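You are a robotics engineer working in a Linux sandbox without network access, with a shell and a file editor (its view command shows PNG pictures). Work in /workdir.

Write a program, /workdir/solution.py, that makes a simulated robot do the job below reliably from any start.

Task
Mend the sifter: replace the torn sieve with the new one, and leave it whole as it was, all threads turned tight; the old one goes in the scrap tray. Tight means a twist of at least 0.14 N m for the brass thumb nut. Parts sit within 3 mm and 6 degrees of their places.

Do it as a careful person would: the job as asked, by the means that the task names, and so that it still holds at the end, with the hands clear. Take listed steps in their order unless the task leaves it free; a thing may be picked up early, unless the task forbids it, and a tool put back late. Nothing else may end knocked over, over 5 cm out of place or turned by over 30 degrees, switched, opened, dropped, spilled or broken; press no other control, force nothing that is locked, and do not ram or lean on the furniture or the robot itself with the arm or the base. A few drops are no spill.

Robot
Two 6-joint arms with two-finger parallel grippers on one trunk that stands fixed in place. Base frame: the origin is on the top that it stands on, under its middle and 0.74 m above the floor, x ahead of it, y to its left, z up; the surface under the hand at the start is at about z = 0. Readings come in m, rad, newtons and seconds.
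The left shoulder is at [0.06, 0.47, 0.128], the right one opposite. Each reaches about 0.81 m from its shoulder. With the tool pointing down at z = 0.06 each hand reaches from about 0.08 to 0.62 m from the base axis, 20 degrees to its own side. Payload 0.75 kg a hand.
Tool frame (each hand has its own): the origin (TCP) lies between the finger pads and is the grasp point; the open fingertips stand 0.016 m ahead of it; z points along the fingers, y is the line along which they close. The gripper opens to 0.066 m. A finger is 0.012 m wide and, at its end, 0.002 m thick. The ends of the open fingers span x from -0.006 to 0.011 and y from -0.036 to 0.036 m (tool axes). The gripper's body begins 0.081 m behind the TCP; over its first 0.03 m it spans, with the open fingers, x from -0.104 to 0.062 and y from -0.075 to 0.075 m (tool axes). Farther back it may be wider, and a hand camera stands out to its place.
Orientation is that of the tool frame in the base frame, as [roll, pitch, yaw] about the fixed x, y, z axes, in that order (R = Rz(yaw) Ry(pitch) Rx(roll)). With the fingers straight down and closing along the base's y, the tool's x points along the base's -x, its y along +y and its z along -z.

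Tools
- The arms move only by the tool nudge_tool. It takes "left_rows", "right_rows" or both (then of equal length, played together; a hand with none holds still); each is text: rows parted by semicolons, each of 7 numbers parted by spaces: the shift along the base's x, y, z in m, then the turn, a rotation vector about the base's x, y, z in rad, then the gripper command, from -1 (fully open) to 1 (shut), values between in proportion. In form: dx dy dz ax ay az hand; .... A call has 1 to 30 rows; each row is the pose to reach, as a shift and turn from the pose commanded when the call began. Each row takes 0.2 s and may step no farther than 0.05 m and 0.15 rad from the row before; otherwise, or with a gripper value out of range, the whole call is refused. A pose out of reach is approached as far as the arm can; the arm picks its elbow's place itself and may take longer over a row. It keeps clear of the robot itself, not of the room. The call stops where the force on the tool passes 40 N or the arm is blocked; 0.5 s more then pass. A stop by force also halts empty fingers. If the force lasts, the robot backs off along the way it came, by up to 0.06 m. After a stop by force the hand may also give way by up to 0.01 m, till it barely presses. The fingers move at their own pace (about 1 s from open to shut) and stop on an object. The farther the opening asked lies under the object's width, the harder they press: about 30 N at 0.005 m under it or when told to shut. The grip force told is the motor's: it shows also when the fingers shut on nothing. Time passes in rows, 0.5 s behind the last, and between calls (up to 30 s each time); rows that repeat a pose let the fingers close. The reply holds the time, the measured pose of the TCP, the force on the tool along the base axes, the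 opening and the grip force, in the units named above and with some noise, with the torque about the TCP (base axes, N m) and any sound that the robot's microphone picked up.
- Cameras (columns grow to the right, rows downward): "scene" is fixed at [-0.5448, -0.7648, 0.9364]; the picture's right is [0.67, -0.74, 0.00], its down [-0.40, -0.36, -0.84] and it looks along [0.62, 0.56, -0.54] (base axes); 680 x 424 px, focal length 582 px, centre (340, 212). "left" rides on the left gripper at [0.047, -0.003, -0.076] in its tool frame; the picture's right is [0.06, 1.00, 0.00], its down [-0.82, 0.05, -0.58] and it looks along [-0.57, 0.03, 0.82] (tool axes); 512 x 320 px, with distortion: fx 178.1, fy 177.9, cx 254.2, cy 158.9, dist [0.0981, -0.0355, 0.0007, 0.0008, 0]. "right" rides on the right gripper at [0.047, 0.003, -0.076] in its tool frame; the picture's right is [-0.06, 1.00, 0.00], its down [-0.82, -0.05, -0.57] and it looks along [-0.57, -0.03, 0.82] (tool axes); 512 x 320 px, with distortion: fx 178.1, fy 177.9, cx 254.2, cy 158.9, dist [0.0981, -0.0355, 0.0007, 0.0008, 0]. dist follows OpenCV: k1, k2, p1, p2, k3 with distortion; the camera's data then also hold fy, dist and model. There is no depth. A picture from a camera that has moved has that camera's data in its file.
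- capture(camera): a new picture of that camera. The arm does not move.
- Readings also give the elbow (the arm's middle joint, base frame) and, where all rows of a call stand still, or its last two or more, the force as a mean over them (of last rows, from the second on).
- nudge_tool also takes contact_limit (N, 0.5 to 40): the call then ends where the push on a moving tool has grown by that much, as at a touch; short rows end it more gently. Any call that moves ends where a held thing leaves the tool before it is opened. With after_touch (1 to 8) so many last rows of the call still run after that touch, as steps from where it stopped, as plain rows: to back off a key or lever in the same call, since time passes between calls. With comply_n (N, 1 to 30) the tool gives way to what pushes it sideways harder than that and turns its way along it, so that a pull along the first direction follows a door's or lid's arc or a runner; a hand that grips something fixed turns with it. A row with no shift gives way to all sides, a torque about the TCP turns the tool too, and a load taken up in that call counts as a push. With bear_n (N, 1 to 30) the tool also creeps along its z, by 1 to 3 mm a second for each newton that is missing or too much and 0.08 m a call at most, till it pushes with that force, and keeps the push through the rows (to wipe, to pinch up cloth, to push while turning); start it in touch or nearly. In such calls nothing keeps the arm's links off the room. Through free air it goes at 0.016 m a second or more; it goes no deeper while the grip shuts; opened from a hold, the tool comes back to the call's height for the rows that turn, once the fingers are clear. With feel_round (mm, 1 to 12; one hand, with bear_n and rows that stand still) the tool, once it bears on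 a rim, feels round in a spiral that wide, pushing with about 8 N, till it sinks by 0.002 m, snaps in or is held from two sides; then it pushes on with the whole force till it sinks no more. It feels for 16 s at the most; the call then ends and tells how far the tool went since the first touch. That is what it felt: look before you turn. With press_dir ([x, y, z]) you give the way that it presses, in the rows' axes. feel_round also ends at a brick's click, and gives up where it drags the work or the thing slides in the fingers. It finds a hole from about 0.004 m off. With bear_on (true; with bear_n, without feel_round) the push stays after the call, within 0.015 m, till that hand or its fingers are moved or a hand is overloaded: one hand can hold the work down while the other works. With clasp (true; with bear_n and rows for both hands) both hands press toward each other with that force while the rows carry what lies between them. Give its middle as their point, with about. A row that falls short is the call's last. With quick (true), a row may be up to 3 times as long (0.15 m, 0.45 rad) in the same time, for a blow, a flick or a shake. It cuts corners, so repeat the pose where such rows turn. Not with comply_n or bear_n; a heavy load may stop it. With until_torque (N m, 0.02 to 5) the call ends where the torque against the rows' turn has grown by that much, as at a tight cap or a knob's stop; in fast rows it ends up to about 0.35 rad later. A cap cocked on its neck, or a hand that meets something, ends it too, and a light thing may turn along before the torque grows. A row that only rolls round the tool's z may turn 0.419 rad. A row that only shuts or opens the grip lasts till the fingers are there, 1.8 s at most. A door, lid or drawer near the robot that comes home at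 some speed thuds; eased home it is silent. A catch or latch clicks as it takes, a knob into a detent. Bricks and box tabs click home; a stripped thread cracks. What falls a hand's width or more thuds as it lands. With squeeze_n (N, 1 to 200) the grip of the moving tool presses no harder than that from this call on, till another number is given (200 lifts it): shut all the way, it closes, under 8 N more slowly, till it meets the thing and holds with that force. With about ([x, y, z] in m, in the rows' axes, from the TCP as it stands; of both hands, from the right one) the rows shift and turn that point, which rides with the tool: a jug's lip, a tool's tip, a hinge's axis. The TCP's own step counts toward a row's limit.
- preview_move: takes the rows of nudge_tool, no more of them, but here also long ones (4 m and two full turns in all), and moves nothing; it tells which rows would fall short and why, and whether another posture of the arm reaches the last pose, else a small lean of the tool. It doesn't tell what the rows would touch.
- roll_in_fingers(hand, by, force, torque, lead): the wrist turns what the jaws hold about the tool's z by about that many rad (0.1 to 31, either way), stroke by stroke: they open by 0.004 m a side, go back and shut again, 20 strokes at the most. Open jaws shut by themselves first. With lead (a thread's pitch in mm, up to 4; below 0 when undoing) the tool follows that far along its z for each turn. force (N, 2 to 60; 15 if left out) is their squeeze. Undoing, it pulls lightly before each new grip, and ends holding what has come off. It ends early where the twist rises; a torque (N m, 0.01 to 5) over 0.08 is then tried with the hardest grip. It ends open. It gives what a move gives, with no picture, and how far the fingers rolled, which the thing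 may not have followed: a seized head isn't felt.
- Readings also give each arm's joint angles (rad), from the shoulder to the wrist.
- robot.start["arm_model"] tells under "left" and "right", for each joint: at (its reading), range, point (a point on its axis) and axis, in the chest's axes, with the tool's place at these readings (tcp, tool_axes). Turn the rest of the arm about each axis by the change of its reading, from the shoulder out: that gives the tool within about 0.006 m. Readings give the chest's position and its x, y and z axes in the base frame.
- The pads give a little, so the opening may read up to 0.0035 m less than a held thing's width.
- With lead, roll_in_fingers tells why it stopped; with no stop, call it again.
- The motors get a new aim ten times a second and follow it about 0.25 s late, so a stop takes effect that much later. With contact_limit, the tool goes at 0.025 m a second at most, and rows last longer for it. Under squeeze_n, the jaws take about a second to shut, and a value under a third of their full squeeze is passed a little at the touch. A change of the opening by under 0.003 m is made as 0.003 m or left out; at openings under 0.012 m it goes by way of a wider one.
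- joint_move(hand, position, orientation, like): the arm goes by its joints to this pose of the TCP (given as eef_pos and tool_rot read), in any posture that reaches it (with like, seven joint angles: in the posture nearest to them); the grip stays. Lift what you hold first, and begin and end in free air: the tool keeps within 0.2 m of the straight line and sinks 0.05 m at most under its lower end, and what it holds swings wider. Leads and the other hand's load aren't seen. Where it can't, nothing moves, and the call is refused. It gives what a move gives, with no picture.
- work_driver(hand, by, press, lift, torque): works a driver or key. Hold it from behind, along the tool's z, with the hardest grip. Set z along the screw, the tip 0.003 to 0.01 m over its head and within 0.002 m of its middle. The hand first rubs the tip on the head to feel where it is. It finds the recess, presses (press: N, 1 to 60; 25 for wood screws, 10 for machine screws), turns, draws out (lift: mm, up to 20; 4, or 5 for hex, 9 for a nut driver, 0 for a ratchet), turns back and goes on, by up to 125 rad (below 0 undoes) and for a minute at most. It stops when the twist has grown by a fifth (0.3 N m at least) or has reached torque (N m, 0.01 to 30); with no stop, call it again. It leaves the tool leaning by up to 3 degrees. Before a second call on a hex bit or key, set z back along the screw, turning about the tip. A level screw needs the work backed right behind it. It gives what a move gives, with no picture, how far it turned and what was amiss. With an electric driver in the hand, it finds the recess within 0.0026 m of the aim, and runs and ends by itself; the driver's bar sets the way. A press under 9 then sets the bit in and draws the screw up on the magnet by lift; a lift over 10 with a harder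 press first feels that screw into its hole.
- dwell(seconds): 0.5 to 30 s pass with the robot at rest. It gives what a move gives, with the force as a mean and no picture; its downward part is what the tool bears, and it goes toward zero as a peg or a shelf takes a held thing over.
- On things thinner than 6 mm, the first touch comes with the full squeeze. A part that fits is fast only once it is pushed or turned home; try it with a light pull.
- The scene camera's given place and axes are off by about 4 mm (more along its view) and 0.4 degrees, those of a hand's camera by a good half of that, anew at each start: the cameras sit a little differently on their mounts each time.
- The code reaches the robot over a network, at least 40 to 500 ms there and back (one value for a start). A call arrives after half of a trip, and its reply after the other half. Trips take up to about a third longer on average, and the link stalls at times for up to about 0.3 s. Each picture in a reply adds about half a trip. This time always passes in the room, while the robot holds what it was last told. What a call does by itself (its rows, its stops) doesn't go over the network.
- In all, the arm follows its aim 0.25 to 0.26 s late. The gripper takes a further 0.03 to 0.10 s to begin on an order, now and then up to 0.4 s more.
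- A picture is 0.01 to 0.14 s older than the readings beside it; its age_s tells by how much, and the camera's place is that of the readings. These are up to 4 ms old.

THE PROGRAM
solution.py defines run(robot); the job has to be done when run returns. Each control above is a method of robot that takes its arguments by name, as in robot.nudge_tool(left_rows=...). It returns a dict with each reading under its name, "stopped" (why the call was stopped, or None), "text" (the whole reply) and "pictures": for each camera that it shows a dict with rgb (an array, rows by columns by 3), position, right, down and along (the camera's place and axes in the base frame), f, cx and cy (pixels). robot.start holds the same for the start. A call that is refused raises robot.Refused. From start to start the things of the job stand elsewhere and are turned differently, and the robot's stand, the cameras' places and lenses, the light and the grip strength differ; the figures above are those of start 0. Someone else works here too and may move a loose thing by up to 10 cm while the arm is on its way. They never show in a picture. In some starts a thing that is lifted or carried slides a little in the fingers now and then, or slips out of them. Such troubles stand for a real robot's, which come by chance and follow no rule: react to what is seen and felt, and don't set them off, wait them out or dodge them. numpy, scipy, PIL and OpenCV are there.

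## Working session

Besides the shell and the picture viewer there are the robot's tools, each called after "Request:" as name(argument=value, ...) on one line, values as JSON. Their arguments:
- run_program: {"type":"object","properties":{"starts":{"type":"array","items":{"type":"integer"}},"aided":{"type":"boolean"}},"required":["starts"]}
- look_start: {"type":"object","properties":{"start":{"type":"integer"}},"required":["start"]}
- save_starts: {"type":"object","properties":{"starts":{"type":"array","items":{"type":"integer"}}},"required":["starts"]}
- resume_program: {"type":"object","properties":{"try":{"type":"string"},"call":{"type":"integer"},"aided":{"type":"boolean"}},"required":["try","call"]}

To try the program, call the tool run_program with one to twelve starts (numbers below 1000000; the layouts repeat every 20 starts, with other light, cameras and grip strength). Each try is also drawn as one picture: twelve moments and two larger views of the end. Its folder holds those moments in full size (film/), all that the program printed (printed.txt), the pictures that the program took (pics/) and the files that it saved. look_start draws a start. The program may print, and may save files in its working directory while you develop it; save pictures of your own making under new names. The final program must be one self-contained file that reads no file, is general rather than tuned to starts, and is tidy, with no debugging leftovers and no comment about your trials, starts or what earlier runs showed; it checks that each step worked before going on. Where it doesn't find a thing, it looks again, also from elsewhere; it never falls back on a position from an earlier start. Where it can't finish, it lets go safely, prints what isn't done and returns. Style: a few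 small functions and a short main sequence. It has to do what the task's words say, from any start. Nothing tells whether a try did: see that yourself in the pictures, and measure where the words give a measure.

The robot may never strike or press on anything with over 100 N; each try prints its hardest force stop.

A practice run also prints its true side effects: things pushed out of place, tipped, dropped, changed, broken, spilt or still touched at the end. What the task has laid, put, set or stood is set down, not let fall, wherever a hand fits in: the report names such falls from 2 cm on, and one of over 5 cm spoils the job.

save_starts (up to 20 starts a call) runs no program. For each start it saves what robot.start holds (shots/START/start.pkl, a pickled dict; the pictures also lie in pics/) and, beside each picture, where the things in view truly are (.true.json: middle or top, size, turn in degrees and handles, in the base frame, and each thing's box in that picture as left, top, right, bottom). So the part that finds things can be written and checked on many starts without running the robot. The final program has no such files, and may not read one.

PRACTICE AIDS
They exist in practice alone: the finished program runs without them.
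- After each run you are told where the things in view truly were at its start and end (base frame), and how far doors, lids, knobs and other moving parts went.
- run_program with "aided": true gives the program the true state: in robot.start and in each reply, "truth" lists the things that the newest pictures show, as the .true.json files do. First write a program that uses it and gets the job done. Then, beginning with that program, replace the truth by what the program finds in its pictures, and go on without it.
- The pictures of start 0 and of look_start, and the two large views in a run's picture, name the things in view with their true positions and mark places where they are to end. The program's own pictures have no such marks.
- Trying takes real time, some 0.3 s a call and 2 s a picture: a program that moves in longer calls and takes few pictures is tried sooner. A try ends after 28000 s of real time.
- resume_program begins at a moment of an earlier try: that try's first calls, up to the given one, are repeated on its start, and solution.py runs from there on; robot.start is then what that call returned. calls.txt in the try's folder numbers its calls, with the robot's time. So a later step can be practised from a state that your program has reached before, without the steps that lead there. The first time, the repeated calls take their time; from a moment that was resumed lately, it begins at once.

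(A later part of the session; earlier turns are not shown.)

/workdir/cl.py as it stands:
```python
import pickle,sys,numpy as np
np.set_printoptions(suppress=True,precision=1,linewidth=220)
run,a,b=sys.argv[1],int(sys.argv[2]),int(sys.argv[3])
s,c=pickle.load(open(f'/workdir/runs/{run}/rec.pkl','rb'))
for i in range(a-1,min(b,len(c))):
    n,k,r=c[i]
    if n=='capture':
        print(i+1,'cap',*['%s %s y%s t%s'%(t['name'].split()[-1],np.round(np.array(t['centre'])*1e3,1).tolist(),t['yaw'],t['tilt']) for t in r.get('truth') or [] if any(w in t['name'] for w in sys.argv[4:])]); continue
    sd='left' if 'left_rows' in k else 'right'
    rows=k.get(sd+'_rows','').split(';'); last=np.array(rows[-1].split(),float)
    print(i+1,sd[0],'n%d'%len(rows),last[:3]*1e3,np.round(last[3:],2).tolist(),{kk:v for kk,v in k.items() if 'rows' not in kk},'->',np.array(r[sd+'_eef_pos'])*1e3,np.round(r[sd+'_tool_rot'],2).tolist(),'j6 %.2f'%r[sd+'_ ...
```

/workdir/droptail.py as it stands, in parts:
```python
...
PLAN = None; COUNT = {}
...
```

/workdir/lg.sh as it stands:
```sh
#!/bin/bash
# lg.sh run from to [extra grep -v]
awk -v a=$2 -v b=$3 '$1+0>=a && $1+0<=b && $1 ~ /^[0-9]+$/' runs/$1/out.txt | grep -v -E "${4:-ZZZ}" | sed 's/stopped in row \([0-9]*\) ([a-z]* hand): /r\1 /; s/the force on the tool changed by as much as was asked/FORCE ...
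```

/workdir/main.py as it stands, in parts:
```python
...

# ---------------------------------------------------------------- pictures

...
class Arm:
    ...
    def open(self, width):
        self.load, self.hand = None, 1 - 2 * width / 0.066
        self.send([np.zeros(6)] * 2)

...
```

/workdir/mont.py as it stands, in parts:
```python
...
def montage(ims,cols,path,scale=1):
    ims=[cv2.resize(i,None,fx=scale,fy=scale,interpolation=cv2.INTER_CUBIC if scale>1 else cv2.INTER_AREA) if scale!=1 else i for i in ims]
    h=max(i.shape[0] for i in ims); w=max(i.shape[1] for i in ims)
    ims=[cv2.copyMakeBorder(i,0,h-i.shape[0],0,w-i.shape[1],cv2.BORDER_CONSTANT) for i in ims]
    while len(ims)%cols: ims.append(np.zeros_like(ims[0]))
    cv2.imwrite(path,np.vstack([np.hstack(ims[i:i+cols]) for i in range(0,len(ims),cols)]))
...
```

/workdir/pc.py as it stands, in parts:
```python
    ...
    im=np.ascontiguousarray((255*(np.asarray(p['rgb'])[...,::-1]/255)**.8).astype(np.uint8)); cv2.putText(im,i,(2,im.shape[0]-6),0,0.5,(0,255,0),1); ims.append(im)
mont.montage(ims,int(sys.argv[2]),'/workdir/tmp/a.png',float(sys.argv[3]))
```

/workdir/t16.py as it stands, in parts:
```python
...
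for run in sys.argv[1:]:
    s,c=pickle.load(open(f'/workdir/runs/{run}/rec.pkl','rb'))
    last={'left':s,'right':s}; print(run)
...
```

Request:
run_program(starts=[0,1,2,3,4,5,6,7], aided=true)

```text
start 0: the program ran to its end; ended at 957 s after 526 calls; force stops 0; side effects: none; picture: runs/023_start0/film.png
truly, at the start (base frame, m): new sieve middle [0.241, 0.305, 0.02], turned 139.0 degrees; yellow sweeper middle [0.315, 0.092, 0.104], turned -90.0 degrees; brass thumb nut middle [0.315, 0.09, 0.132], turned -90.0 degrees; torn sieve middle [0.315, 0.09, 0.084], turned -90.0 degrees; scrap tray top [0.32, -0.13, 0.004], turned -90.0 degrees; sifter stand middle [0.315, 0.09, 0.068], turned -90.0 degrees; filling nozzle middle [0.261, 0.454, 0.025], turned -65.0 degrees; leaflet middle [0.533, 0.085, 0.133], turned -90.0 degrees; black push cap middle [0.375, 0.465, 0.011], turned -90.0 degrees; white piston middle [0.375, 0.55, 0.059], turned -90.0 degrees; pump barrel middle [0.255, 0.55, 0.043], turned -90.0 degrees; gift box left inner wall middle [0.195, -0.761, 0.001], turned to 0.0 degrees (shut 90.0, open 0.0)
truly, at the end (base frame, m): new sieve middle [0.315, 0.09, 0.084], turned 138.0 degrees; yellow sweeper middle [0.315, 0.091, 0.104], turned -90.0 degrees; brass thumb nut middle [0.315, 0.089, 0.132], turned 153.0 degrees; torn sieve middle [0.322, -0.133, 0.024], turned -91.0 degrees; scrap tray top [0.32, -0.13, 0.004], turned -90.0 degrees; filling nozzle middle [0.261, 0.454, 0.025], turned -65.0 degrees; scrap tray middle [0.32, -0.13, 0.015], turned -90.0 degrees; sifter stand middle [0.315, 0.09, 0.068], turned -90.0 degrees; pump barrel middle [0.255, 0.55, 0.043], turned -90.0 degrees; black push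 cap middle [0.375, 0.465, 0.011], turned -90.0 degrees; white piston middle [0.375, 0.55, 0.059], turned -90.0 degrees
truly, parts that move: gift box left inner wall turns from 90 (shut) to 0 (open) degrees: 0 at the start, 0 to 0 on the way, 0 at the end
Stopped: the thumb nut does not run down
Not done: the thumb nut is not back on the post and tight

start 1: the program ran to its end; ended at 608 s after 346 calls; force stops 0; side effects: sifter torn was dropped, not set down; picture: runs/023_start1/film.png
truly, at the start (base frame, m): new sieve middle [0.295, 0.126, 0.02], turned -94.0 degrees; yellow sweeper middle [0.265, -0.058, 0.104], turned -90.0 degrees; brass thumb nut middle [0.265, -0.06, 0.132], turned -90.0 degrees; torn sieve middle [0.265, -0.06, 0.084], turned -90.0 degrees; scrap tray top [0.27, -0.28, 0.004], turned -90.0 degrees; white piston middle [0.325, 0.4, 0.059], turned -90.0 degrees; leaflet middle [0.554, 0.59, 0.133], turned -90.0 degrees; scrap tray middle [0.27, -0.28, 0.015], turned -90.0 degrees; filler base middle [0.295, 0.59, 0.035], turned -90.0 degrees; pump barrel middle [0.205, 0.4, 0.043], turned -90.0 degrees; black push cap middle [0.325, 0.315, 0.011], turned -90.0 degrees; sifter stand middle [0.265, -0.06, 0.068], turned -90.0 degrees; filling nozzle middle [0.211, 0.304, 0.025], turned -65.0 degrees; cream hopper middle [0.315, 0.8, 0.06], turned -90.0 degrees; leaflet middle [0.529, 0.029, 0.133], turned -76.0 degrees
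truly, at the end (base frame, m): new sieve middle [0.267, -0.276, 0.053], turned -120.0 degrees; yellow sweeper middle [0.093, -0.14, 0.034], turned -92.0 degrees; torn sieve middle [0.271, -0.211, 0.04], turned -105.0 degrees; scrap tray top [0.275, -0.258, 0.004], turned -90.0 degrees; filling nozzle middle [0.211, 0.304, 0.025], turned -65.0 degrees; pump barrel middle [0.205, 0.4, 0.043], turned -90.0 degrees; scrap tray middle [0.275, -0.258, 0.015], turned -90.0 degrees; white piston middle [0.325, 0.4, 0.059], turned -90.0 degrees; black push cap middle [0.325, 0.315, 0.011], turned -90.0 degrees; sifter stand middle [0.265, -0.06, 0.068], turned -90.0 degrees
Stopped: the torn sieve was not found
Not done: the thumb nut is not back on the post and tight
Not done: the sweeper is not back on the new sieve
Not done: the torn sieve is not in the scrap tray
Not done: the new sieve is not in the sifter

start 2: the program ran to its end; ended at 850 s after 508 calls; force stops 0; side effects: none; picture: runs/023_start2/film.png
truly, at the start (base frame, m): new sieve middle [0.265, 0.253, 0.02], turned 15.0 degrees; yellow sweeper middle [0.315, 0.042, 0.104], turned -90.0 degrees; brass thumb nut middle [0.315, 0.04, 0.132], turned -90.0 degrees; torn sieve middle [0.315, 0.04, 0.084], turned -90.0 degrees; scrap tray top [0.32, -0.18, 0.004], turned -90.0 degrees; sifter stand middle [0.315, 0.04, 0.068], turned -90.0 degrees; scrap tray middle [0.32, -0.18, 0.015], turned -90.0 degrees; filling nozzle middle [0.261, 0.404, 0.025], turned -65.0 degrees; black push cap middle [0.375, 0.415, 0.011], turned -90.0 degrees; pump barrel middle [0.255, 0.5, 0.043], turned -90.0 degrees; white piston middle [0.375, 0.5, 0.059], turned -90.0 degrees; leaflet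 middle [0.608, -0.05, 0.133], turned -90.0 degrees
truly, at the end (base frame, m): new sieve middle [0.315, 0.04, 0.084], turned 22.0 degrees; yellow sweeper middle [0.315, 0.041, 0.104], turned -90.0 degrees; brass thumb nut middle [0.315, 0.04, 0.132], turned -127.0 degrees; torn sieve middle [0.328, -0.183, 0.024], turned -93.0 degrees; filling nozzle middle [0.261, 0.404, 0.025], turned -65.0 degrees; scrap tray middle [0.32, -0.18, 0.015], turned -90.0 degrees; pump barrel middle [0.255, 0.5, 0.043], turned -90.0 degrees; black push cap middle [0.375, 0.415, 0.011], turned -90.0 degrees; white piston middle [0.375, 0.5, 0.059], turned -90.0 degrees; sifter stand middle [0.315, 0.04, 0.068], turned -90.0 degrees

start 3: the program ran to its end; ended at 518 s after 325 calls; force stops 0; side effects: none; picture: runs/023_start3/film.png
truly, at the start (base frame, m): new sieve middle [0.408, 0.204, 0.02], turned -111.0 degrees; yellow sweeper middle [0.315, -0.008, 0.104], turned -90.0 degrees; brass thumb nut middle [0.315, -0.01, 0.132], turned -90.0 degrees; torn sieve middle [0.315, -0.01, 0.084], turned -90.0 degrees; scrap tray top [0.32, -0.23, 0.004], turned -90.0 degrees; scrap tray middle [0.32, -0.23, 0.015], turned -90.0 degrees; sifter stand middle [0.315, -0.01, 0.068], turned -90.0 degrees; leaflet middle [0.595, -0.142, 0.133], turned -96.0 degrees; filling nozzle middle [0.261, 0.354, 0.025], turned -65.0 degrees; black push cap middle [0.375, 0.365, 0.011], turned -90.0 degrees; pump barrel middle [0.255, 0.45, 0.043], turned -90.0 degrees; white piston middle [0.375, 0.45, 0.059], turned -90.0 degrees
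truly, at the end (base frame, m): new sieve middle [0.408, 0.204, 0.02], turned -111.0 degrees; yellow sweeper middle [0.088, -0.143, 0.034], turned -98.0 degrees; brass thumb nut middle [0.09, -0.144, 0.061], turned 57.0 degrees; torn sieve middle [0.315, -0.01, 0.084], turned -90.0 degrees; scrap tray top [0.32, -0.23, 0.004], turned -90.0 degrees; filling nozzle middle [0.261, 0.354, 0.025], turned -65.0 degrees; pump barrel middle [0.255, 0.45, 0.043], turned -90.0 degrees; scrap tray middle [0.32, -0.23, 0.015], turned -90.0 degrees; black push cap middle [0.375, 0.365, 0.011], turned -90.0 degrees; white piston middle [0.375, 0.45, 0.059], turned -90.0 degrees; sifter stand middle [0.315, -0.01, 0.068], turned -90.0 degrees
Stopped: the thumb nut was not found
Not done: the thumb nut is not back on the post and tight
Not done: the sweeper is not back on the new sieve
Not done: the torn sieve is not in the scrap tray
Not done: the new sieve is not in the sifter

start 4: the program ran to its end; ended at 754 s after 485 calls; force stops 0; side effects: none; picture: runs/023_start4/film.png
truly, at the start (base frame, m): new sieve middle [0.208, 0.228, 0.02], turned 10.0 degrees; yellow sweeper middle [0.315, 0.042, 0.104], turned -90.0 degrees; brass thumb nut middle [0.315, 0.04, 0.132], turned -90.0 degrees; torn sieve middle [0.315, 0.04, 0.084], turned -90.0 degrees; scrap tray top [0.32, -0.18, 0.004], turned -90.0 degrees; sifter stand middle [0.315, 0.04, 0.068], turned -90.0 degrees; scrap tray middle [0.32, -0.18, 0.015], turned -90.0 degrees; leaflet middle [0.568, 0.024, 0.133], turned -85.0 degrees; filling nozzle middle [0.261, 0.404, 0.025], turned -65.0 degrees; black push cap middle [0.375, 0.415, 0.011], turned -90.0 degrees
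truly, at the end (base frame, m): new sieve middle [0.315, 0.04, 0.084], turned 10.0 degrees; yellow sweeper middle [0.316, 0.042, 0.104], turned -91.0 degrees; brass thumb nut middle [0.315, 0.04, 0.132], turned 27.0 degrees; torn sieve middle [0.32, -0.177, 0.024], turned -91.0 degrees; scrap tray top [0.32, -0.18, 0.004], turned -90.0 degrees; filling nozzle middle [0.261, 0.404, 0.025], turned -65.0 degrees; pump barrel middle [0.255, 0.5, 0.043], turned -90.0 degrees; scrap tray middle [0.32, -0.18, 0.015], turned -90.0 degrees; black push cap middle [0.375, 0.415, 0.011], turned -90.0 degrees; white piston middle [0.375, 0.5, 0.059], turned -90.0 degrees; sifter stand middle [0.315, 0.04, 0.068], turned -90.0 degrees

start 5: the program ran to its end; ended at 810 s after 525 calls; force stops 0; side effects: none; picture: runs/023_start5/film.png
truly, at the start (base frame, m): new sieve middle [0.289, 0.226, 0.02], turned 2.0 degrees; yellow sweeper middle [0.315, -0.008, 0.104], turned -90.0 degrees; brass thumb nut middle [0.315, -0.01, 0.132], turned -90.0 degrees; torn sieve middle [0.315, -0.01, 0.084], turned -90.0 degrees; scrap tray top [0.32, -0.23, 0.004], turned -90.0 degrees; sifter stand middle [0.315, -0.01, 0.068], turned -90.0 degrees; scrap tray middle [0.32, -0.23, 0.015], turned -90.0 degrees; filling nozzle middle [0.261, 0.354, 0.025], turned -65.0 degrees; black push cap middle [0.375, 0.365, 0.011], turned -90.0 degrees; leaflet middle [0.613, 0.047, 0.133], turned -87.0 degrees; pump barrel middle [0.255, 0.45, 0.043], turned -90.0 degrees; white piston middle [0.375, 0.45, 0.059], turned -90.0 degrees
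truly, at the end (base frame, m): new sieve middle [0.315, -0.01, 0.084], turned 17.0 degrees; yellow sweeper middle [0.315, -0.008, 0.104], turned -90.0 degrees; brass thumb nut middle [0.315, -0.01, 0.132], turned 23.0 degrees; torn sieve middle [0.322, -0.227, 0.024], turned -90.0 degrees; scrap tray top [0.32, -0.23, 0.004], turned -90.0 degrees; filling nozzle middle [0.261, 0.354, 0.025], turned -65.0 degrees; pump barrel middle [0.255, 0.45, 0.043], turned -90.0 degrees; scrap tray middle [0.32, -0.23, 0.015], turned -90.0 degrees; black push cap middle [0.375, 0.365, 0.011], turned -90.0 degrees; sifter stand middle [0.315, -0.01, 0.068], turned -90.0 degrees

start 6: the program ran to its end; ended at 810 s after 540 calls; force stops 0; side effects: none; picture: runs/023_start6/film.png
truly, at the start (base frame, m): new sieve middle [0.238, 0.199, 0.02], turned 140.0 degrees; yellow sweeper middle [0.265, -0.008, 0.104], turned -90.0 degrees; brass thumb nut middle [0.265, -0.01, 0.132], turned -90.0 degrees; torn sieve middle [0.265, -0.01, 0.084], turned -90.0 degrees; scrap tray top [0.27, -0.23, 0.004], turned -90.0 degrees; sifter stand middle [0.265, -0.01, 0.068], turned -90.0 degrees; scrap tray middle [0.27, -0.23, 0.015], turned -90.0 degrees; leaflet middle [0.547, -0.085, 0.133], turned -81.0 degrees; filling nozzle middle [0.211, 0.354, 0.025], turned -65.0 degrees; black push cap middle [0.325, 0.365, 0.011], turned -90.0 degrees
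truly, at the end (base frame, m): new sieve middle [0.265, -0.009, 0.084], turned 158.0 degrees; yellow sweeper middle [0.265, -0.008, 0.104], turned -90.0 degrees; brass thumb nut middle [0.265, -0.01, 0.132], turned 26.0 degrees; torn sieve middle [0.273, -0.227, 0.024], turned -89.0 degrees; scrap tray top [0.27, -0.23, 0.004], turned -90.0 degrees; pump barrel middle [0.205, 0.45, 0.043], turned -90.0 degrees; scrap tray middle [0.27, -0.23, 0.015], turned -90.0 degrees; white piston middle [0.325, 0.45, 0.059], turned -90.0 degrees; sifter stand middle [0.265, -0.01, 0.068], turned -90.0 degrees; filler base middle [0.295, 0.64, 0.035], turned -90.0 degrees; valve holder middle [0.18, 0.64, 0.009], turned -90.0 degrees

start 7: the program ran to its end; ended at 560 s after 342 calls; force stops 0; side effects: sifter torn was dropped, not set down; picture: runs/023_start7/film.png
truly, at the start (base frame, m): new sieve middle [0.29, 0.154, 0.02], turned 47.0 degrees; yellow sweeper middle [0.315, -0.058, 0.104], turned -90.0 degrees; brass thumb nut middle [0.315, -0.06, 0.132], turned -90.0 degrees; torn sieve middle [0.315, -0.06, 0.084], turned -90.0 degrees; scrap tray top [0.32, -0.28, 0.004], turned -90.0 degrees; pump barrel middle [0.255, 0.4, 0.043], turned -90.0 degrees; white piston middle [0.375, 0.4, 0.059], turned -90.0 degrees; scrap tray middle [0.32, -0.28, 0.015], turned -90.0 degrees; sifter stand middle [0.315, -0.06, 0.068], turned -90.0 degrees; filler base middle [0.345, 0.59, 0.035], turned -90.0 degrees; filling nozzle middle [0.261, 0.304, 0.025], turned -65.0 degrees; valve holder middle [0.23, 0.59, 0.009], turned -90.0 degrees; black push cap middle [0.375, 0.315, 0.011], turned -90.0 degrees; leaflet middle [0.604, 0.59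, 0.133], turned -90.0 degrees; leaflet middle [0.557, 0.008, 0.133], turned -85.0 degrees; cream hopper middle [0.365, 0.8, 0.06], turned -90.0 degrees
truly, at the end (base frame, m): new sieve middle [0.331, -0.288, 0.052], turned 63.0 degrees; yellow sweeper middle [0.08, -0.127, 0.034], turned -93.0 degrees; brass thumb nut middle [0.048, -0.232, 0.007], turned 19.0 degrees; torn sieve middle [0.346, -0.222, 0.041], turned -131.0 degrees; scrap tray top [0.324, -0.274, 0.004], turned -90.0 degrees; filling nozzle middle [0.261, 0.304, 0.025], turned -65.0 degrees; pump barrel middle [0.255, 0.4, 0.043], turned -90.0 degrees; scrap tray middle [0.324, -0.274, 0.015], turned -90.0 degrees; white piston middle [0.375, 0.4, 0.059], turned -90.0 degrees; black push cap middle [0.375, 0.315, 0.011], turned -90.0 degrees; sifter stand middle [0.315, -0.06, 0.068], turned -90.0 degrees; filler base middle [0.345, 0.59, 0.035], turned -90.0 degrees
Stopped: the torn sieve was not found
Not done: the thumb nut is not back on the post and tight
Not done: the sweeper is not back on the new sieve
Not done: the torn sieve is not in the scrap tray
Not done: the new sieve is not in the sifter
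```

```bash
cd /workdir && cat > ev.sh <<'E'
#!/bin/bash
# ev.sh RUN.. : the events of runs, each DROP/SLIPPED followed by the next truth line
for r in "$@"; do echo "== $r"; ./lg.sh $r 0 9999 | awk '/PLAN|DROP|SLIPPED|fallen|chose|near q|SOUND|Traceback|Error/{print; if(/SLIPPED/||/chose/)w=1; next} / T /{if(w&&NF>4){print; w=0}}' | cut -c1-${W:-150}; done
E
chmod +x ev.sh; ./ev.sh 023_start{0,1,2,3}
```

```text
== 023_start0
 0 0 PLAN {('take_off', 'thumb nut'): 0.1396832370498647, ('put_on', 'sweeper'): 0.13315128078916869}
112 197 DROP thumb nut 0.161
113 199 SLIPPED thumb nut [136.7 191.3 203.1]
117 204 T new [241, 305, 20] 139.0 0 sweeper [315, 92, 104] -90.0 0 nut [25, 130, 7] -30.0 180 torn [315, 90, 84] -90.0 0
267 461 chose 0.00 clear 2.7 [90.5 135.73 62.13] z [0. 0. -1.] x [-0. 1. 0.] of 13
271 468 T new [315, 90, 84] 138.0 0 sweeper [93, 149, 34] -91.0 0 nut [25, 130, 7] -30.0 180 torn [322, -133, 24] -91.0 0
272 471 DROP sweeper 0.134
273 473 SLIPPED sweeper [93.6 133.5 230.9]
277 478 T new [315, 90, 84] 138.0 0 sweeper [79, 137, 34] -97.0 0 nut [25, 130, 7] -30.0 180 torn [322, -133, 24] -91.0 0
282 490 chose 0.00 clear 2.7 [75.68 125.09 62.71] z [0. -0. -1.] x [0.11 0.99 0. ] of 13
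287 497 T new [315, 90, 84] 138.0 0 sweeper [80, 137, 34] -97.0 0 nut [25, 130, 7] -30.0 180 torn [322, -133, 24] -91.0 0
332 557 chose 0.20 clear 4.0 [20.68 118.75 21.42] z [0. 0. -1.] x [-0.2 0.98 0. ] of 13
338 565 T new [315, 90, 84] 138.0 0 sweeper [315, 91, 104] -90.0 0 nut [25, 130, 7] -30.0 180 torn [322, -133, 24] -91.0 0
== 023_start1
 0 0 PLAN {('put_on', 'thumb nut'): 0.04588685787117604, ('put_on', 'sweeper'): 0.09524519830509784}
188 299 SLIPPED torn sieve [261.3 -56. 150.8]
193 306 T new [295, 126, 20] -94.0 0 sweeper [93, -140, 34] -92.0 0 nut [63, -241, 7] 81.0 0 torn [265, -60, 84] -98.0 0
210 335 SOUND heard: thud
210 335 SLIPPED torn sieve [265.2 -269.9 217.8]
214 340 T new [295, 126, 20] -94.0 0 sweeper [93, -140, 34] -92.0 0 nut [63, -241, 7] 81.0 0 torn [266, -241, 39] -104.0 13
== 023_start2
 0 0 PLAN {('take_off', 'thumb nut'): 0.06464813290623637, ('put_on', 'sweeper'): 0.12673142826016404}
127 225 DROP thumb nut 0.077
128 227 SLIPPED thumb nut [223.4 109.4 196.8]
132 232 T new [280, 200, 20] 15.0 0 sweeper [315, 42, 104] -90.0 0 nut [315, 40, 138] 72.0 0 torn [315, 40, 84] -90.0 0
332 563 chose 0.00 clear 3.3 [90.06 137.14 58.82] z [-0. -0.1 -1. ] x [0.01 0.99 -0.1 ] of 13
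336 569 T new [315, 40, 84] 22.0 0 sweeper [93, 145, 34] -90.0 0 nut [63, 243, 7] -112.0 0 torn [328, -183, 24] -93.0 0
337 573 SOUND heard: thud
337 573 DROP sweeper 0.135
338 575 SLIPPED sweeper [87.8 134.5 228.8]
342 580 T new [315, 40, 84] 22.0 0 sweeper [90, 106, 34] -111.0 0 nut [63, 243, 7] -112.0 0 torn [328, -183, 24] -93.0 0
348 592 chose 0.00 clear 3.3 [85.65 98.52 59.2 ] z [-0.04 -0.09 -1. ] x [0.35 0.93 -0.1 ] of 13
354 601 T new [315, 40, 84] 22.0 0 sweeper [90, 106, 34] -111.0 0 nut [63, 243, 7] -112.0 0 torn [328, -183, 24] -93.0 0
388 649 chose 0.00 clear 4.0 [60.21 237.3 19.64] z [0. -0. -1.] x [0. 1. 0.] of 13
392 655 T new [315, 40, 84] 22.0 0 sweeper [315, 41, 104] -90.0 0 nut [63, 243, 7] -112.0 1 torn [328, -183, 24] -93.0 0
== 023_start3
 0 0 PLAN {('take_off', 'thumb nut'): 0.04032339792321299, ('put_on', 'sweeper'): 0.09261315555412555}
136 216 DROP thumb nut 0.045
137 219 SLIPPED thumb nut [316.9 -2.4 197. ]
141 223 T new [408, 204, 20] -111.0 0 sweeper [315, -8, 104] -90.0 0 nut [315, -10, 138] 58.0 0 torn [315, -10, 84] -90.0 0
161 247 SLIPPED thumb nut [286.4 7.9 152. ]
167 259 T new [408, 204, 20] -111.0 0 sweeper [315, -8, 104] -90.0 0 nut [316, -12, 139] 78.0 30 torn [315, -10, 84] -90.0 0
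245 380 fallen sweeper q 0.48 [316.43 -3.64 122.21] axis [0.02 0.05 1. ]
253 396 fallen sweeper q 0.48 [316.48 -2.5 120.29] axis [0.02 0.06 1. ]
256 396 chose 0.28 clear 4.4 [316.59 -2.52 126.2 ] z [-0.03 0.24 -0.97] x [0.05 -0.97 -0.24] of 429
260 415 T new [408, 204, 20] -111.0 0 sweeper [315, -8, 104] -90.0 0 nut [316, -12, 139] 78.0 30 torn [315, -10, 84] -90.0 0
260 415 near q 0.51 [316.36 -2.3 120.96] axis [0.02 0.06 1. ]
269 430 chose 0.02 clear 38.7 [88.45 -140.85 61.23] z [0.01 0.3 -0.95] x [-0.07 -0.95 -0.3 ] of 104
278 442 T new [408, 204, 20] -111.0 0 sweeper [88, -143, 34] -98.0 0 nut [90, -144, 61] 57.0 0 torn [315, -10, 84] -90.0 0
297 471 fallen thumb nut q 0.02 [197.27 -132.14 122.78] axis [0.44 -0.87 -0.2 ]
305 482 fallen thumb nut q 0.02 [131.69 -127.7 4.37] axis [0.39 -0.92 0.05]
313 494 fallen thumb nut q 0.05 [152.33 -181.82 110.16] axis [0.18 -0.18 -0.97]
321 507 fallen thumb nut q 0.00 [100.46 -126.03 25.25] axis [-0.98 0.06 -0.18]
```

```bash
cd /workdir && ./ev.sh 023_start{4,5,6,7}
```

```text
== 023_start4
 0 0 PLAN {('take_off', 'sweeper'): 0.06459181401824468, ('put_on', 'sweeper'): 0.10340096144746413}
161 251 DROP sweeper 0.073
162 253 SLIPPED sweeper [316.5 33.1 233.3]
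166 257 T new [208, 228, 20] 10.0 0 sweeper [315, 41, 105] -92.0 3 nut [61, 236, 7] 23.0 0 torn [315, 40, 84] -90.0 0
303 474 chose 0.00 clear 3.0 [89.02 136.59 55.28] z [-0. -0.05 -1. ] x [0.01 1. -0.05] of 13
307 480 T new [315, 40, 84] 10.0 0 sweeper [90, 141, 34] -89.0 0 nut [61, 236, 7] 23.0 0 torn [320, -177, 24] -91.0 0
308 483 DROP sweeper 0.106
309 485 SLIPPED sweeper [89.2 135.7 198.2]
313 489 T new [315, 40, 84] 10.0 0 sweeper [78, 117, 34] -82.0 0 nut [61, 236, 7] 23.0 0 torn [320, -177, 24] -91.0 0
319 500 chose 0.00 clear 3.0 [77.88 113.46 54.86] z [0.01 -0.05 -1. ] x [-0.1 0.99 -0.05] of 13
323 506 T new [315, 40, 84] 10.0 0 sweeper [78, 118, 34] -82.0 0 nut [61, 236, 7] 23.0 0 torn [320, -177, 24] -91.0 0
372 574 chose 0.00 clear 5.4 [109.29 315.06 18.21] z [0. 0. -1.] x [-0. 1. 0.] of 13
376 579 T new [315, 40, 84] 10.0 0 sweeper [316, 42, 104] -91.0 0 nut [108, 317, 7] 25.0 0 torn [320, -177, 24] -91.0 0
== 023_start5
 0 0 PLAN {('put_on', 'thumb nut'): 0.10260609984691277, ('take_off', 'sweeper'): 0.11932151871305877}
163 270 DROP sweeper 0.128
164 272 SLIPPED sweeper [213.7 -64.4 241.1]
168 277 T new [289, 226, 20] 2.0 0 sweeper [315, -8, 104] -89.0 0 nut [70, -245, 7] 17.0 0 torn [315, -10, 84] -90.0 0
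303 485 chose 0.00 clear 3.9 [88.54 -136.58 59.88] z [0. 0.2 -0.98] x [-0.01 -0.98 -0.2 ] of 13
307 491 T new [315, -10, 84] 17.0 0 sweeper [96, -139, 34] -87.0 0 nut [70, -245, 7] 17.0 0 torn [322, -227, 24] -90.0 0
355 551 chose 0.00 clear 3.9 [59.95 -239.3 21.04] z [0. 0.1 -1. ] x [-0. -1. -0.1] of 13
368 567 T new [315, -10, 84] 17.0 0 sweeper [315, -8, 104] -90.0 0 nut [68, -245, 7] 19.0 1 torn [322, -227, 24] -90.0 0
369 570 DROP thumb nut 0.106
370 572 SLIPPED thumb nut [60. -239.4 169.4]
374 576 T new [315, -10, 84] 17.0 0 sweeper [315, -8, 104] -90.0 0 nut [138, -204, 7] 13.0 0 torn [322, -227, 24] -90.0 0
380 587 chose 0.00 clear 4.6 [131.14 -197.55 21.43] z [0. 0.1 -1. ] x [-0. -1. -0.1] of 13
384 592 T new [315, -10, 84] 17.0 0 sweeper [315, -8, 104] -90.0 0 nut [136, -205, 7] 14.0 0 torn [322, -227, 24] -90.0 0
385 594 SLIPPED thumb nut [130.8 -202.2 82.9]
389 599 T new [315, -10, 84] 17.0 0 sweeper [315, -8, 104] -90.0 0 nut [131, -213, 7] 20.0 0 torn [322, -227, 24] -90.0 0
394 609 chose 0.00 clear 3.6 [124.2 -205.82 21.1 ] z [0. 0.1 -1. ] x [-0. -1. -0.1] of 13
400 617 T new [315, -10, 84] 17.0 0 sweeper [315, -8, 104] -90.0 0 nut [130, -213, 7] 26.0 0 torn [322, -227, 24] -90.0 0
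== 023_start6
 0 0 PLAN {('take_off', 'sweeper'): 0.3296039911347337, ('take_off', 'thumb nut'): 0.08300384782569259}
144 227 SOUND heard: thud
144 227 DROP thumb nut 0.101
145 229 SLIPPED thumb nut [171.7 -112.4 198.1]
149 234 T new [238, 199, 20] 140.0 0 sweeper [266, -8, 104] -89.0 0 nut [235, -53, 81] -38.0 90 torn [266, -10, 84] -90.0 0
202 306 SOUND heard: thud
202 306 DROP sweeper 0.347
203 308 SLIPPED sweeper [80.7 -145.5 247. ]
207 313 T new [238, 199, 20] 140.0 0 sweeper [64, -177, 34] -123.0 0 nut [235, -53, 81] -38.0 90 torn [266, -10, 84] -90.0 0
223 338 fallen thumb nut q 0.42 [234.34 -41.66 81.65] axis [0.45 0.89 0.04]
231 350 fallen thumb nut q 0.61 [237.25 -40.67 82.42] axis [0.64 0.73 0.24]
232 350 chose 0.81 clear 4.9 [237.62 -38.95 91.7 ] z [-0.12 -0.27 -0.96] x [-0.67 -0.69 0.28] of 245
238 364 T new [238, 199, 20] 140.0 0 sweeper [64, -177, 34] -123.0 0 nut [235, -53, 81] -38.0 90 torn [266, -10, 84] -90.0 0
238 364 near q 0.58 [237.56 -41.95 83.4 ] axis [0.64 0.73 0.24]
244 376 chose 1.10 clear 6.4 [54.96 -245.4 24.92] z [0.5 0.46 -0.73] x [-0.53 -0.5 -0.68] of 104
253 391 T new [238, 199, 20] 140.0 0 sweeper [63, -177, 34] -124.0 0 nut [62, -238, 7] 21.0 0 torn [266, -10, 84] -89.0 0
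373 577 chose 0.00 clear 3.5 [54.29 -172.49 61.13] z [0.06 0.08 -1. ] x [-0.57 -0.82 -0.1 ] of 13
379 584 T new [265, -10, 84] 158.0 0 sweeper [62, -175, 34] -124.0 0 nut [62, -238, 7] 21.0 0 torn [273, -227, 24] -89.0 0
421 632 chose 0.00 clear 4.0 [52.88 -231.04 22.24] z [-0. 0. -1.] x [-0. -1. 0.] of 13
426 638 T new [265, -10, 84] 158.0 0 sweeper [265, -8, 104] -90.0 0 nut [61, -238, 7] 24.0 0 torn [273, -227, 24] -89.0 0
== 023_start7
 0 0 PLAN {('put_on', 'thumb nut'): 0.0562896265159842, ('scrap', 'torn sieve'): 0.2809831798725699}
204 310 SOUND heard: thud
204 310 DROP torn sieve 0.288
205 312 SLIPPED torn sieve [319. -282.4 229.1]
209 317 T new [290, 154, 20] 47.0 0 sweeper [80, -127, 34] -93.0 0 nut [48, -232, 7] 19.0 0 torn [337, -235, 40] -130.0 14
```

```bash
cd /workdir
./lg.sh 023_start0 332 400 "trimmed|level|glimpse sifter|measure sifter|wobble" | sed 's/new .*nut/nut/; s/torn.*//' | head -50; echo; ./lg.sh 023_start3 128 175 "level|glimpse sifter|measure sifter" | sed 's/new .*nut/nut/; s/torn.*//'
```

```text
332 557 chose 0.20 clear 4.0 [20.68 118.75 21.42] z [0. 0. -1.] x [-0.2 0.98 0. ] of 13
332 557 pick thumb nut left [20.68 118.75 21.42]
338 565 T nut [25, 130, 7] -30.0 180 
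338 565 held thumb nut q 0.67 [2.35 0.19 8.03] [-0.93 -0.21 0. ] w 0.0273
340 570 T nut [23, 128, 184] -32.0 179 
340 570 held thumb nut q 0.80 [3.02 0.22 7.73] [-3.37 -0.74 -0.88] w 0.0273
342 573 T nut [314, 89, 181] -31.0 176 
342 573 held thumb nut q 0.77 [3.09 0.46 7.49] [-0.59 2. -0.1 ] w 0.0273
345 576 T nut [315, 92, 171] -31.0 178 
345 576 held thumb nut q 0.85 [2.97 0.49 7.64] [-0.57 -0.02 -0.18] w 0.0273
349 581 T nut [315, 92, 151] -31.0 178 
349 581 held thumb nut q 0.82 [3.3 0.47 7.09] [-1.19 -0.41 -0.08] w 0.0273
349 581 lowered 8 [-0.65 0.74 -2.69] [1.1, -1.9, 1.0]
350 581 T nut [315, 92, 151] -31.0 178 
350 581 held thumb nut q 0.83 [3.32 0.47 7.11] [-1.22 -0.3 -0.08] w 0.0273
355 588 T nut [316, 89, 143] -31.0 179 
355 588 held thumb nut q 0.81 [3.26 0.28 7.3 ] [-1.75 -0.7 -0.13] w 0.0273
355 588 lowered 8 [0.31 -1.82 1.24] [0.1, -0.3, 4.0]
359 593 T nut [315, 90, 132] -26.0 180 
360 593 T nut [315, 90, 132] -26.0 180 
360 593 on post? thumb nut q 0.71 s 0.50 [-0.4 0.12 -3.46] 0.0
369 605 T nut [315, 90, 132] -26.0 180 
369 605 on post? thumb nut q 0.71 s 0.50 [-0.45 0.51 -3.14] 0.0
373 616 screw 0 False False wound 2.58 w 0.0255 [0.01, 0.03, 0.03] [3.6, -3.4, -0.9]
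376 621 T nut [315, 90, 132] 40.0 180 
376 621 on post? thumb nut q 0.69 s 0.49 [-0.66 0.68 -3. ] -0.0
379 630 screw 1 False False wound 2.60 w 0.0271 [0.01, -0.01, 0.04] [0.1, -1.5, -0.8]
382 635 T nut [316, 90, 132] 102.0 180 
382 635 on post? thumb nut q 0.71 s 0.48 [0.27 0.21 -3.17] 0.0
388 649 screw 2 False False wound 2.61 w 0.0253 [0.03, 0.03, 0.06] [0.8, -1.0, 3.0]
391 654 T nut [315, 89, 132] 174.0 180 
391 654 on post? thumb nut q 0.67 s 0.48 [0.05 -0.33 -3.03] -0.0
396 666 screw 3 False False wound 2.62 w 0.0271 [0.09, 0.06, 0.04] [-1.1, -0.3, 3.6]
399 671 T nut [315, 89, 132] -125.0 180 
399 671 on post? thumb nut q 0.66 s 0.47 [-0.21 -0.4 -3.15] 0.0

132 211 trimmed [0.12 0.7 -0.8 ]
134 213 T nut [315, -10, 138] 56.0 0 
134 213 held thumb nut q 0.84 [0.56 0.01 10.88] [2.47 0.24 -0. ] w 0.0264
136 216 DROP thumb nut 0.045
137 219 SLIPPED thumb nut [316.9 -2.4 197. ]
141 223 T nut [315, -10, 138] 58.0 0 
143 226 T nut [315, -10, 138] 58.0 0 
145 228 T nut [315, -10, 138] 58.0 0 
146 228 T nut [315, -10, 138] 58.0 0 
146 228 on post? thumb nut q 0.83 s 0.50 [0.07 -0.07 6.53] -0.0
148 231 trimmed [-0.32 0.06 -0.83]
150 235 wobble [0.19 -2.18 0.08] 3.1
151 235 T nut [315, -10, 138] 58.0 0 
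151 235 on post? thumb nut q 0.78 s 0.50 [0.42 -0.12 6.13] 0.0
156 240 trimmed [0.59 -0.1 1.03]
158 244 stopped: r5 the held thing left the tool (meas) [296.5 0.4 146.9] [1.6, 4.5, 4.0]
158 244 undo 0 rise 6.1 w 0.0000 [-0.04, 0.0, 0.04] [1.6, 4.5, 4.0]
160 247 wobble [4.69 -10.35 0.68] 1.9
161 247 T nut [315, -10, 139] 75.0 7 
161 247 on post? thumb nut q 0.60 s 0.38 [1.12 -7.4 -1.12] 0.0
161 247 SLIPPED thumb nut [286.4 7.9 152. ]
167 259 T nut [316, -12, 139] 78.0 30 
168 259 T nut [316, -12, 139] 78.0 30 
168 259 on post? thumb nut q 0.45 s 0.50 [2.69 -3.67 6.85] -0.0
170 261 T nut [316, -12, 139] 78.0 30 
171 261 T nut [316, -12, 139] 78.0 30 
171 261 on post? thumb nut q 0.59 s 0.50 [2.14 -5.94 10.66] -0.0
173 262 T nut [316, -12, 139] 78.0 30 
173 262 glimpse thumb nut s 0.03 [189.66 36.04 10.49] 0
175 264 T nut [316, -12, 139] 78.0 30 
175 264 glimpse thumb nut s 0.28 [231.66 -143.96 10.49] 0
```

```bash
cd /workdir && python3 cl.py 023_start3 146 166 nut | cut -c1-230; ./lg.sh 023_start1 184 262 "level|glimpse sifter|measure sifter|trimmed| T "
```

```text
146 cap nut [315.0, -10.0, 138.0] y58.0 t0
147 r n2 [0. 0. 0.] [0.0, 0.0, 0.0, -0.27] {} -> [313.2  -7.2 179.6] [-3.06, 0.02, -1.57] j6 -0.49 w42.5 [-2.3, -3.8, -1.3] 
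148 r n2 [  3.    1.3 -12.7] [-0.05, 0.01, -0.0, -0.27] {} -> [316.5  -6.  167.7] [-3.07, -0.02, -1.57] j6 -0.48 w42.5 [-3.0, -6.9, -1.9] 
149 r n4 [ -0.8  -0.9 -20.7] [-0.01, 0.0, 0.0, -0.27] {} -> [317.7  -5.2 148. ] [-3.06, -0.03, -1.57] j6 -0.48 w42.5 [1.9, 1.4, 2.1] 
150 r n8 [0. 0. 0.] [0.28, -0.02, -3.07, -0.27] {} -> [317.6  -5.4 136.8] [3.07, 0.04, 1.63] j6 2.60 w42.5 [1.5, 2.9, -0.3] 
151 cap nut [315.0, -10.0, 138.0] y58.0 t0
152 r n2 [-2.3  0.6 25.7] [0.03, -0.0, 0.0, -0.27] {} -> [315.4  -5.9 157. ] [3.06, 0.02, 1.63] j6 2.60 w42.5 [0.1, -0.1, -2.3] 
153 r n2 [  1.4  -0.1 -18.1] [-0.04, 0.01, 0.0, -0.27] {} -> [316.5  -6.3 155. ] [3.06, 0.02, 1.63] j6 2.60 w42.5 [-1.6, -3.8, 0.1] 
154 r n2 [-0.7  0.4 -6. ] [-0.01, 0.01, 0.0, -0.27] {} -> [316.1  -5.6 150.9] [3.06, 0.03, 1.63] j6 2.60 w42.5 [-1.0, -2.4, 0.7] 
155 r n2 [-1.2  0.1 -1.9] [-0.0, 0.01, 0.0, -0.27] {} -> [314.4  -4.3 148.6] [3.07, 0.03, 1.64] j6 2.60 w42.5 [0.4, -0.1, -0.3] 
156 r n2 [ 1.9 -1.6  0.2] [-0.01, -0.01, -0.0, -0.27] {} -> [315.2  -5.8 148. ] [3.07, 0.04, 1.64] j6 2.60 w42.5 [1.2, 2.0, 1.7] 
157 r n2 [0. 0. 0.] [0.0, 0.0, 0.0, 1.0] {'squeeze_n': 30} -> [316.3  -6.2 148.1] [3.06, 0.04, 1.64] j6 2.60 w26.4 [-0.7, -1.1, 1.5] 
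158 r n13 [0. 0. 0.] [-0.42, 0.15, 5.18, 1.0] {} -> [296.5   0.4 146.9] [-3.09, 0.02, -2.73] j6 0.71 w0.0 [1.6, 4.5, 4.0] stopped in row 5 (right hand): the held thing left the tool;
159 r n2 [0. 0. 0.] [0.0, 0.0, 0.0, -0.27] {} -> [291.9   3.  146.8] [-3.09, 0.02, -2.72] j6 0.71 w42.2 [0.7, 4.3, 0.9] 
160 r n5 [0. 0. 0.] [0.08, -0.07, -1.88, -0.27] {} -> [286.4   7.9 152. ] [3.1, 0.06, 1.7] j6 2.58 w42.5 [-3.5, 2.1, -1.1] 
161 cap nut [315.0, -10.0, 139.0] y75.0 t7
162 r n2 [0. 0. 0.] [0.0, 0.0, 0.0, -0.52] {} -> [285.    7.8 152.3] [3.11, 0.06, 1.7] j6 2.59 w50.4 [-4.0, 0.6, -0.8] 
163 r n4 [ 0.3  0.7 26.6] [-0.01, 0.0, 0.0, -0.52] {} -> [294.8  -0.4 176.2] [3.11, 0.09, 1.67] j6 2.59 w50.4 [-3.1, -6.8, -2.0] 
164 r n29 [ 0.9 -0.5 23.8] [-0.16, 0.02, 3.04, -0.52] {} -> [296.6   1.1 192. ] [-3.1, 0.01, -1.58] j6 -0.45 w50.4 [-2.1, -2.9, -1.9] 
165 r n2 [19.4 -7.  18.3] [0.03, -0.05, 0.01, -0.52] {} -> [317.3  -5.5 204. ] [-3.07, 0.04, -1.57] j6 -0.50 w50.4 [-0.1, 0.9, -1.7] 
166 r n2 [ -5.4   0.3 -29.5] [-0.02, 0.0, 0.0, -0.52] {'contact_limit': 20} -> [315.3  -5.2 178.6] [-3.06, 0.03, -1.57] j6 -0.49 w50.4 [3.6, 6.8, 0.5] 
187 295 held torn sieve q 0.76 [2.06 0.18 -6.28] [-0.09 -0.19 0. ] w 0.0273
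188 299 stopped: r13 the held thing left the tool (meas) [261.3 -56. 150.8] [-0.1, -0.8, -1.7]
188 299 SLIPPED torn sieve [261.3 -56. 150.8]
193 306 glimpse scrap tray s 0.85 [270.56 -277.56 28.3 ] 0
195 311 glimpse scrap tray s 0.90 [268.56 -273.56 28.3 ] 0
202 320 on post? torn sieve q 0.89 s 0.06 [0.44 0.27 -1.17] -0.0
202 320 pick torn sieve right [261.9 -54.15 97.64]
206 326 held torn sieve q 0.75 [2.66 0.21 -5.54] [0.03 -0.17 0. ] w 0.0273
209 332 held torn sieve q 0.97 [2.56 0.17 -5.59] [0.37 -0.61 -0.69] w 0.0273
210 335 SOUND heard: thud
210 335 stopped: r9 the held thing left the tool (meas) [265.2 -269.9 217.8] [-0.2, 0.4, 0.3]
210 335 SLIPPED torn sieve [265.2 -269.9 217.8]
214 340 glimpse scrap tray s 0.63 [268.56 -277.44 28.3 ] 0
216 344 glimpse scrap tray s 0.59 [268.56 -273.44 28.3 ] 0
218 346 glimpse torn sieve s 1.25 [266.18 -240.54 38.3 ] 0
221 353 glimpse torn sieve s 1.51 [264.18 -236.54 38.3 ] 0
221 353 measure torn sieve q 0.39 [263.08 -233.31 40.04] [0.05 0.04 -0. ]
223 355 glimpse torn sieve s 1.36 [264.18 -234.54 38.3 ] 0
225 363 glimpse torn sieve s 1.54 [264.18 -238.54 38.3 ] 0
225 363 measure torn sieve q 0.34 [262.84 -233.55 38.75] [0. 0.06 -0. ]
228 367 glimpse torn sieve s 0.30 [138.18 -116.54 38.3 ] 0
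230 372 glimpse torn sieve s 1.64 [281.75 130.25 38.3 ] 0
233 380 glimpse torn sieve s 1.88 [297.75 130.25 38.3 ] 0
233 380 measure torn sieve q 0.73 [296.39 129.09 39.33] [-0.25 -0.42 0. ]
235 382 glimpse torn sieve s 1.92 [296.39 129.09 38.3 ] 0
235 382 measure torn sieve q 0.87 [296.01 128.19 39.59] [-0.1 -0.88 0. ]
235 382 pick torn sieve right [296.16 126.29 36.49]
242 391 held torn sieve q 0.62 [-0.13 0.07 -1.6 ] [-1.74 -2.52 -0.01] w 0.0258
244 395 held torn sieve q 0.60 [0.33 0.03 -2.42] [-2.38 -2.35 0.36] w 0.0256
247 401 held torn sieve q 1.00 [4.44 0.01 -5.7 ] [14.9 0.67 -0.59] w 0.0254
254 410 stopped: r2 FORCE (line) [268.4 -267.2 60.3] [-0.3, -0.4, 1.7]
255 410 held torn sieve q 0.30 [4.44 0.01 -5.7 ] [-0.16 -0.08 1.29] w 0.0254
255 410 lowered 8 [0.07 -0.23 21.18] [-0.3, -0.4, 1.7]
256 412 stopped: r3 FORCE (line) [270.3 -266.4 59.3] [0.5, 0.6, 1.5]
257 412 held torn sieve q 0.38 [4.44 0.01 -5.7 ] [-0.05 -0.34 1.17] w 0.0254
257 412 lowered 13 [1.94 0.56 20.17] [0.5, 0.6, 1.5]
261 422 glimpse scrap tray s 0.56 [272.56 -257.44 28.3 ] 5
```

```bash
cd /workdir && ./lg.sh 023_start0 113 125 "level" | grep -v " T "; ./lg.sh 023_start0 322 332 "level"| grep -v " T "; cat > crop.py <<'E'
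# crop.py cols half RUN:call:word.. : crops round a thing
import pickle,sys,cv2,numpy as np,mont
ims=[]; C={}; h=int(sys.argv[2])
for a in sys.argv[3:]:
    run,i,w=a.split(':')
    if run not in C: C[run]=pickle.load(open(f'/workdir/runs/{run}/rec.pkl','rb'))[1]
    r=C[run][int(i)-1][2]; p=list(r['pictures'].values())[0]; t=[t for t in r['truth'] if w in t['name']][0]
    b=[v for k,v in t.items() if 'box' in k][0]; b=list(b.values())[0] if isinstance(b,dict) else b
    x,y=int((b[0]+b[2])/2),int((b[1]+b[3])/2)
    im=np.pad((255*(np.asarray(p['rgb'])[...,::-1]/255)**.8).astype(np.uint8),((h,h),(h,h),(0,0)))[y:y+2*h,x:x+2*h]
    im=cv2.resize(im,(360,360),interpolation=cv2.INTER_CUBIC); cv2.putText(im,a[4:]+' t%s'%t['tilt'],(2,352),0,0.5,(0,255,0),1); ims.append(im)
mont.montage(ims,int(sys.argv[1]),'/workdir/tmp/a.png')
E
python3 crop.py 4 45 023_start0:331:nut 023_start0:338:nut 023_start0:360:nut 023_start0:329:nut 023_start2:387:nut 023_start2:392:nut 023_start6:238:nut 023_start3:168:nut
```

```text
113 199 SLIPPED thumb nut [136.7 191.3 203.1]
117 204 glimpse thumb nut s 0.00 [152.09 6.33 15.16] 0
119 207 glimpse thumb nut s 0.01 [158.09 92.33 15.16] 0
121 210 glimpse thumb nut s 0.00 [276.09 -1.67 15.16] 0
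123 214 glimpse thumb nut s 0.14 [233. -49. 15.16] 0
125 217 glimpse thumb nut s 0.84 [28.25 120. 15.16] 0
322 540 glimpse sifter s 1.04 [315.04 87.73 105.7 ] 0
322 540 measure sifter q 0.98 [315.02 86.42 105.51] [-0.17 0.08 0. ]
323 540 on post? sweeper q 0.88 s 0.15 [-0.02 -0.96 -0.51] -0.3
323 540 STEP put_on thumb nut
326 546 glimpse thumb nut s 1.49 [21.76 118. 14.92] 0
328 554 glimpse thumb nut s 1.58 [21.76 120. 14.92] 0
328 554 measure thumb nut q 0.76 [20.42 121.28 14.18] [-0.08 -0. -0. ]
330 557 glimpse thumb nut s 1.61 [20.42 121.28 14.92] 0
330 557 measure thumb nut q 0.74 [20.08 121.7 14.42] [-0.1 0.01 -0. ]
332 557 chose 0.20 clear 4.0 [20.68 118.75 21.42] z [0. 0. -1.] x [-0.2 0.98 0. ] of 13
332 557 pick thumb nut left [20.68 118.75 21.42]Traceback (most recent call last):
  File "/workdir/crop.py", line 7, in <module>
    r=C[run][int(i)-1][2]; p=list(r['pictures'].values())[0]; t=[t for t in r['truth'] if w in t['name']][0]
                             ~~~~~~~~~~~~~~~~~~~~~~~~~~~~^^^
IndexError: list index out of range
```

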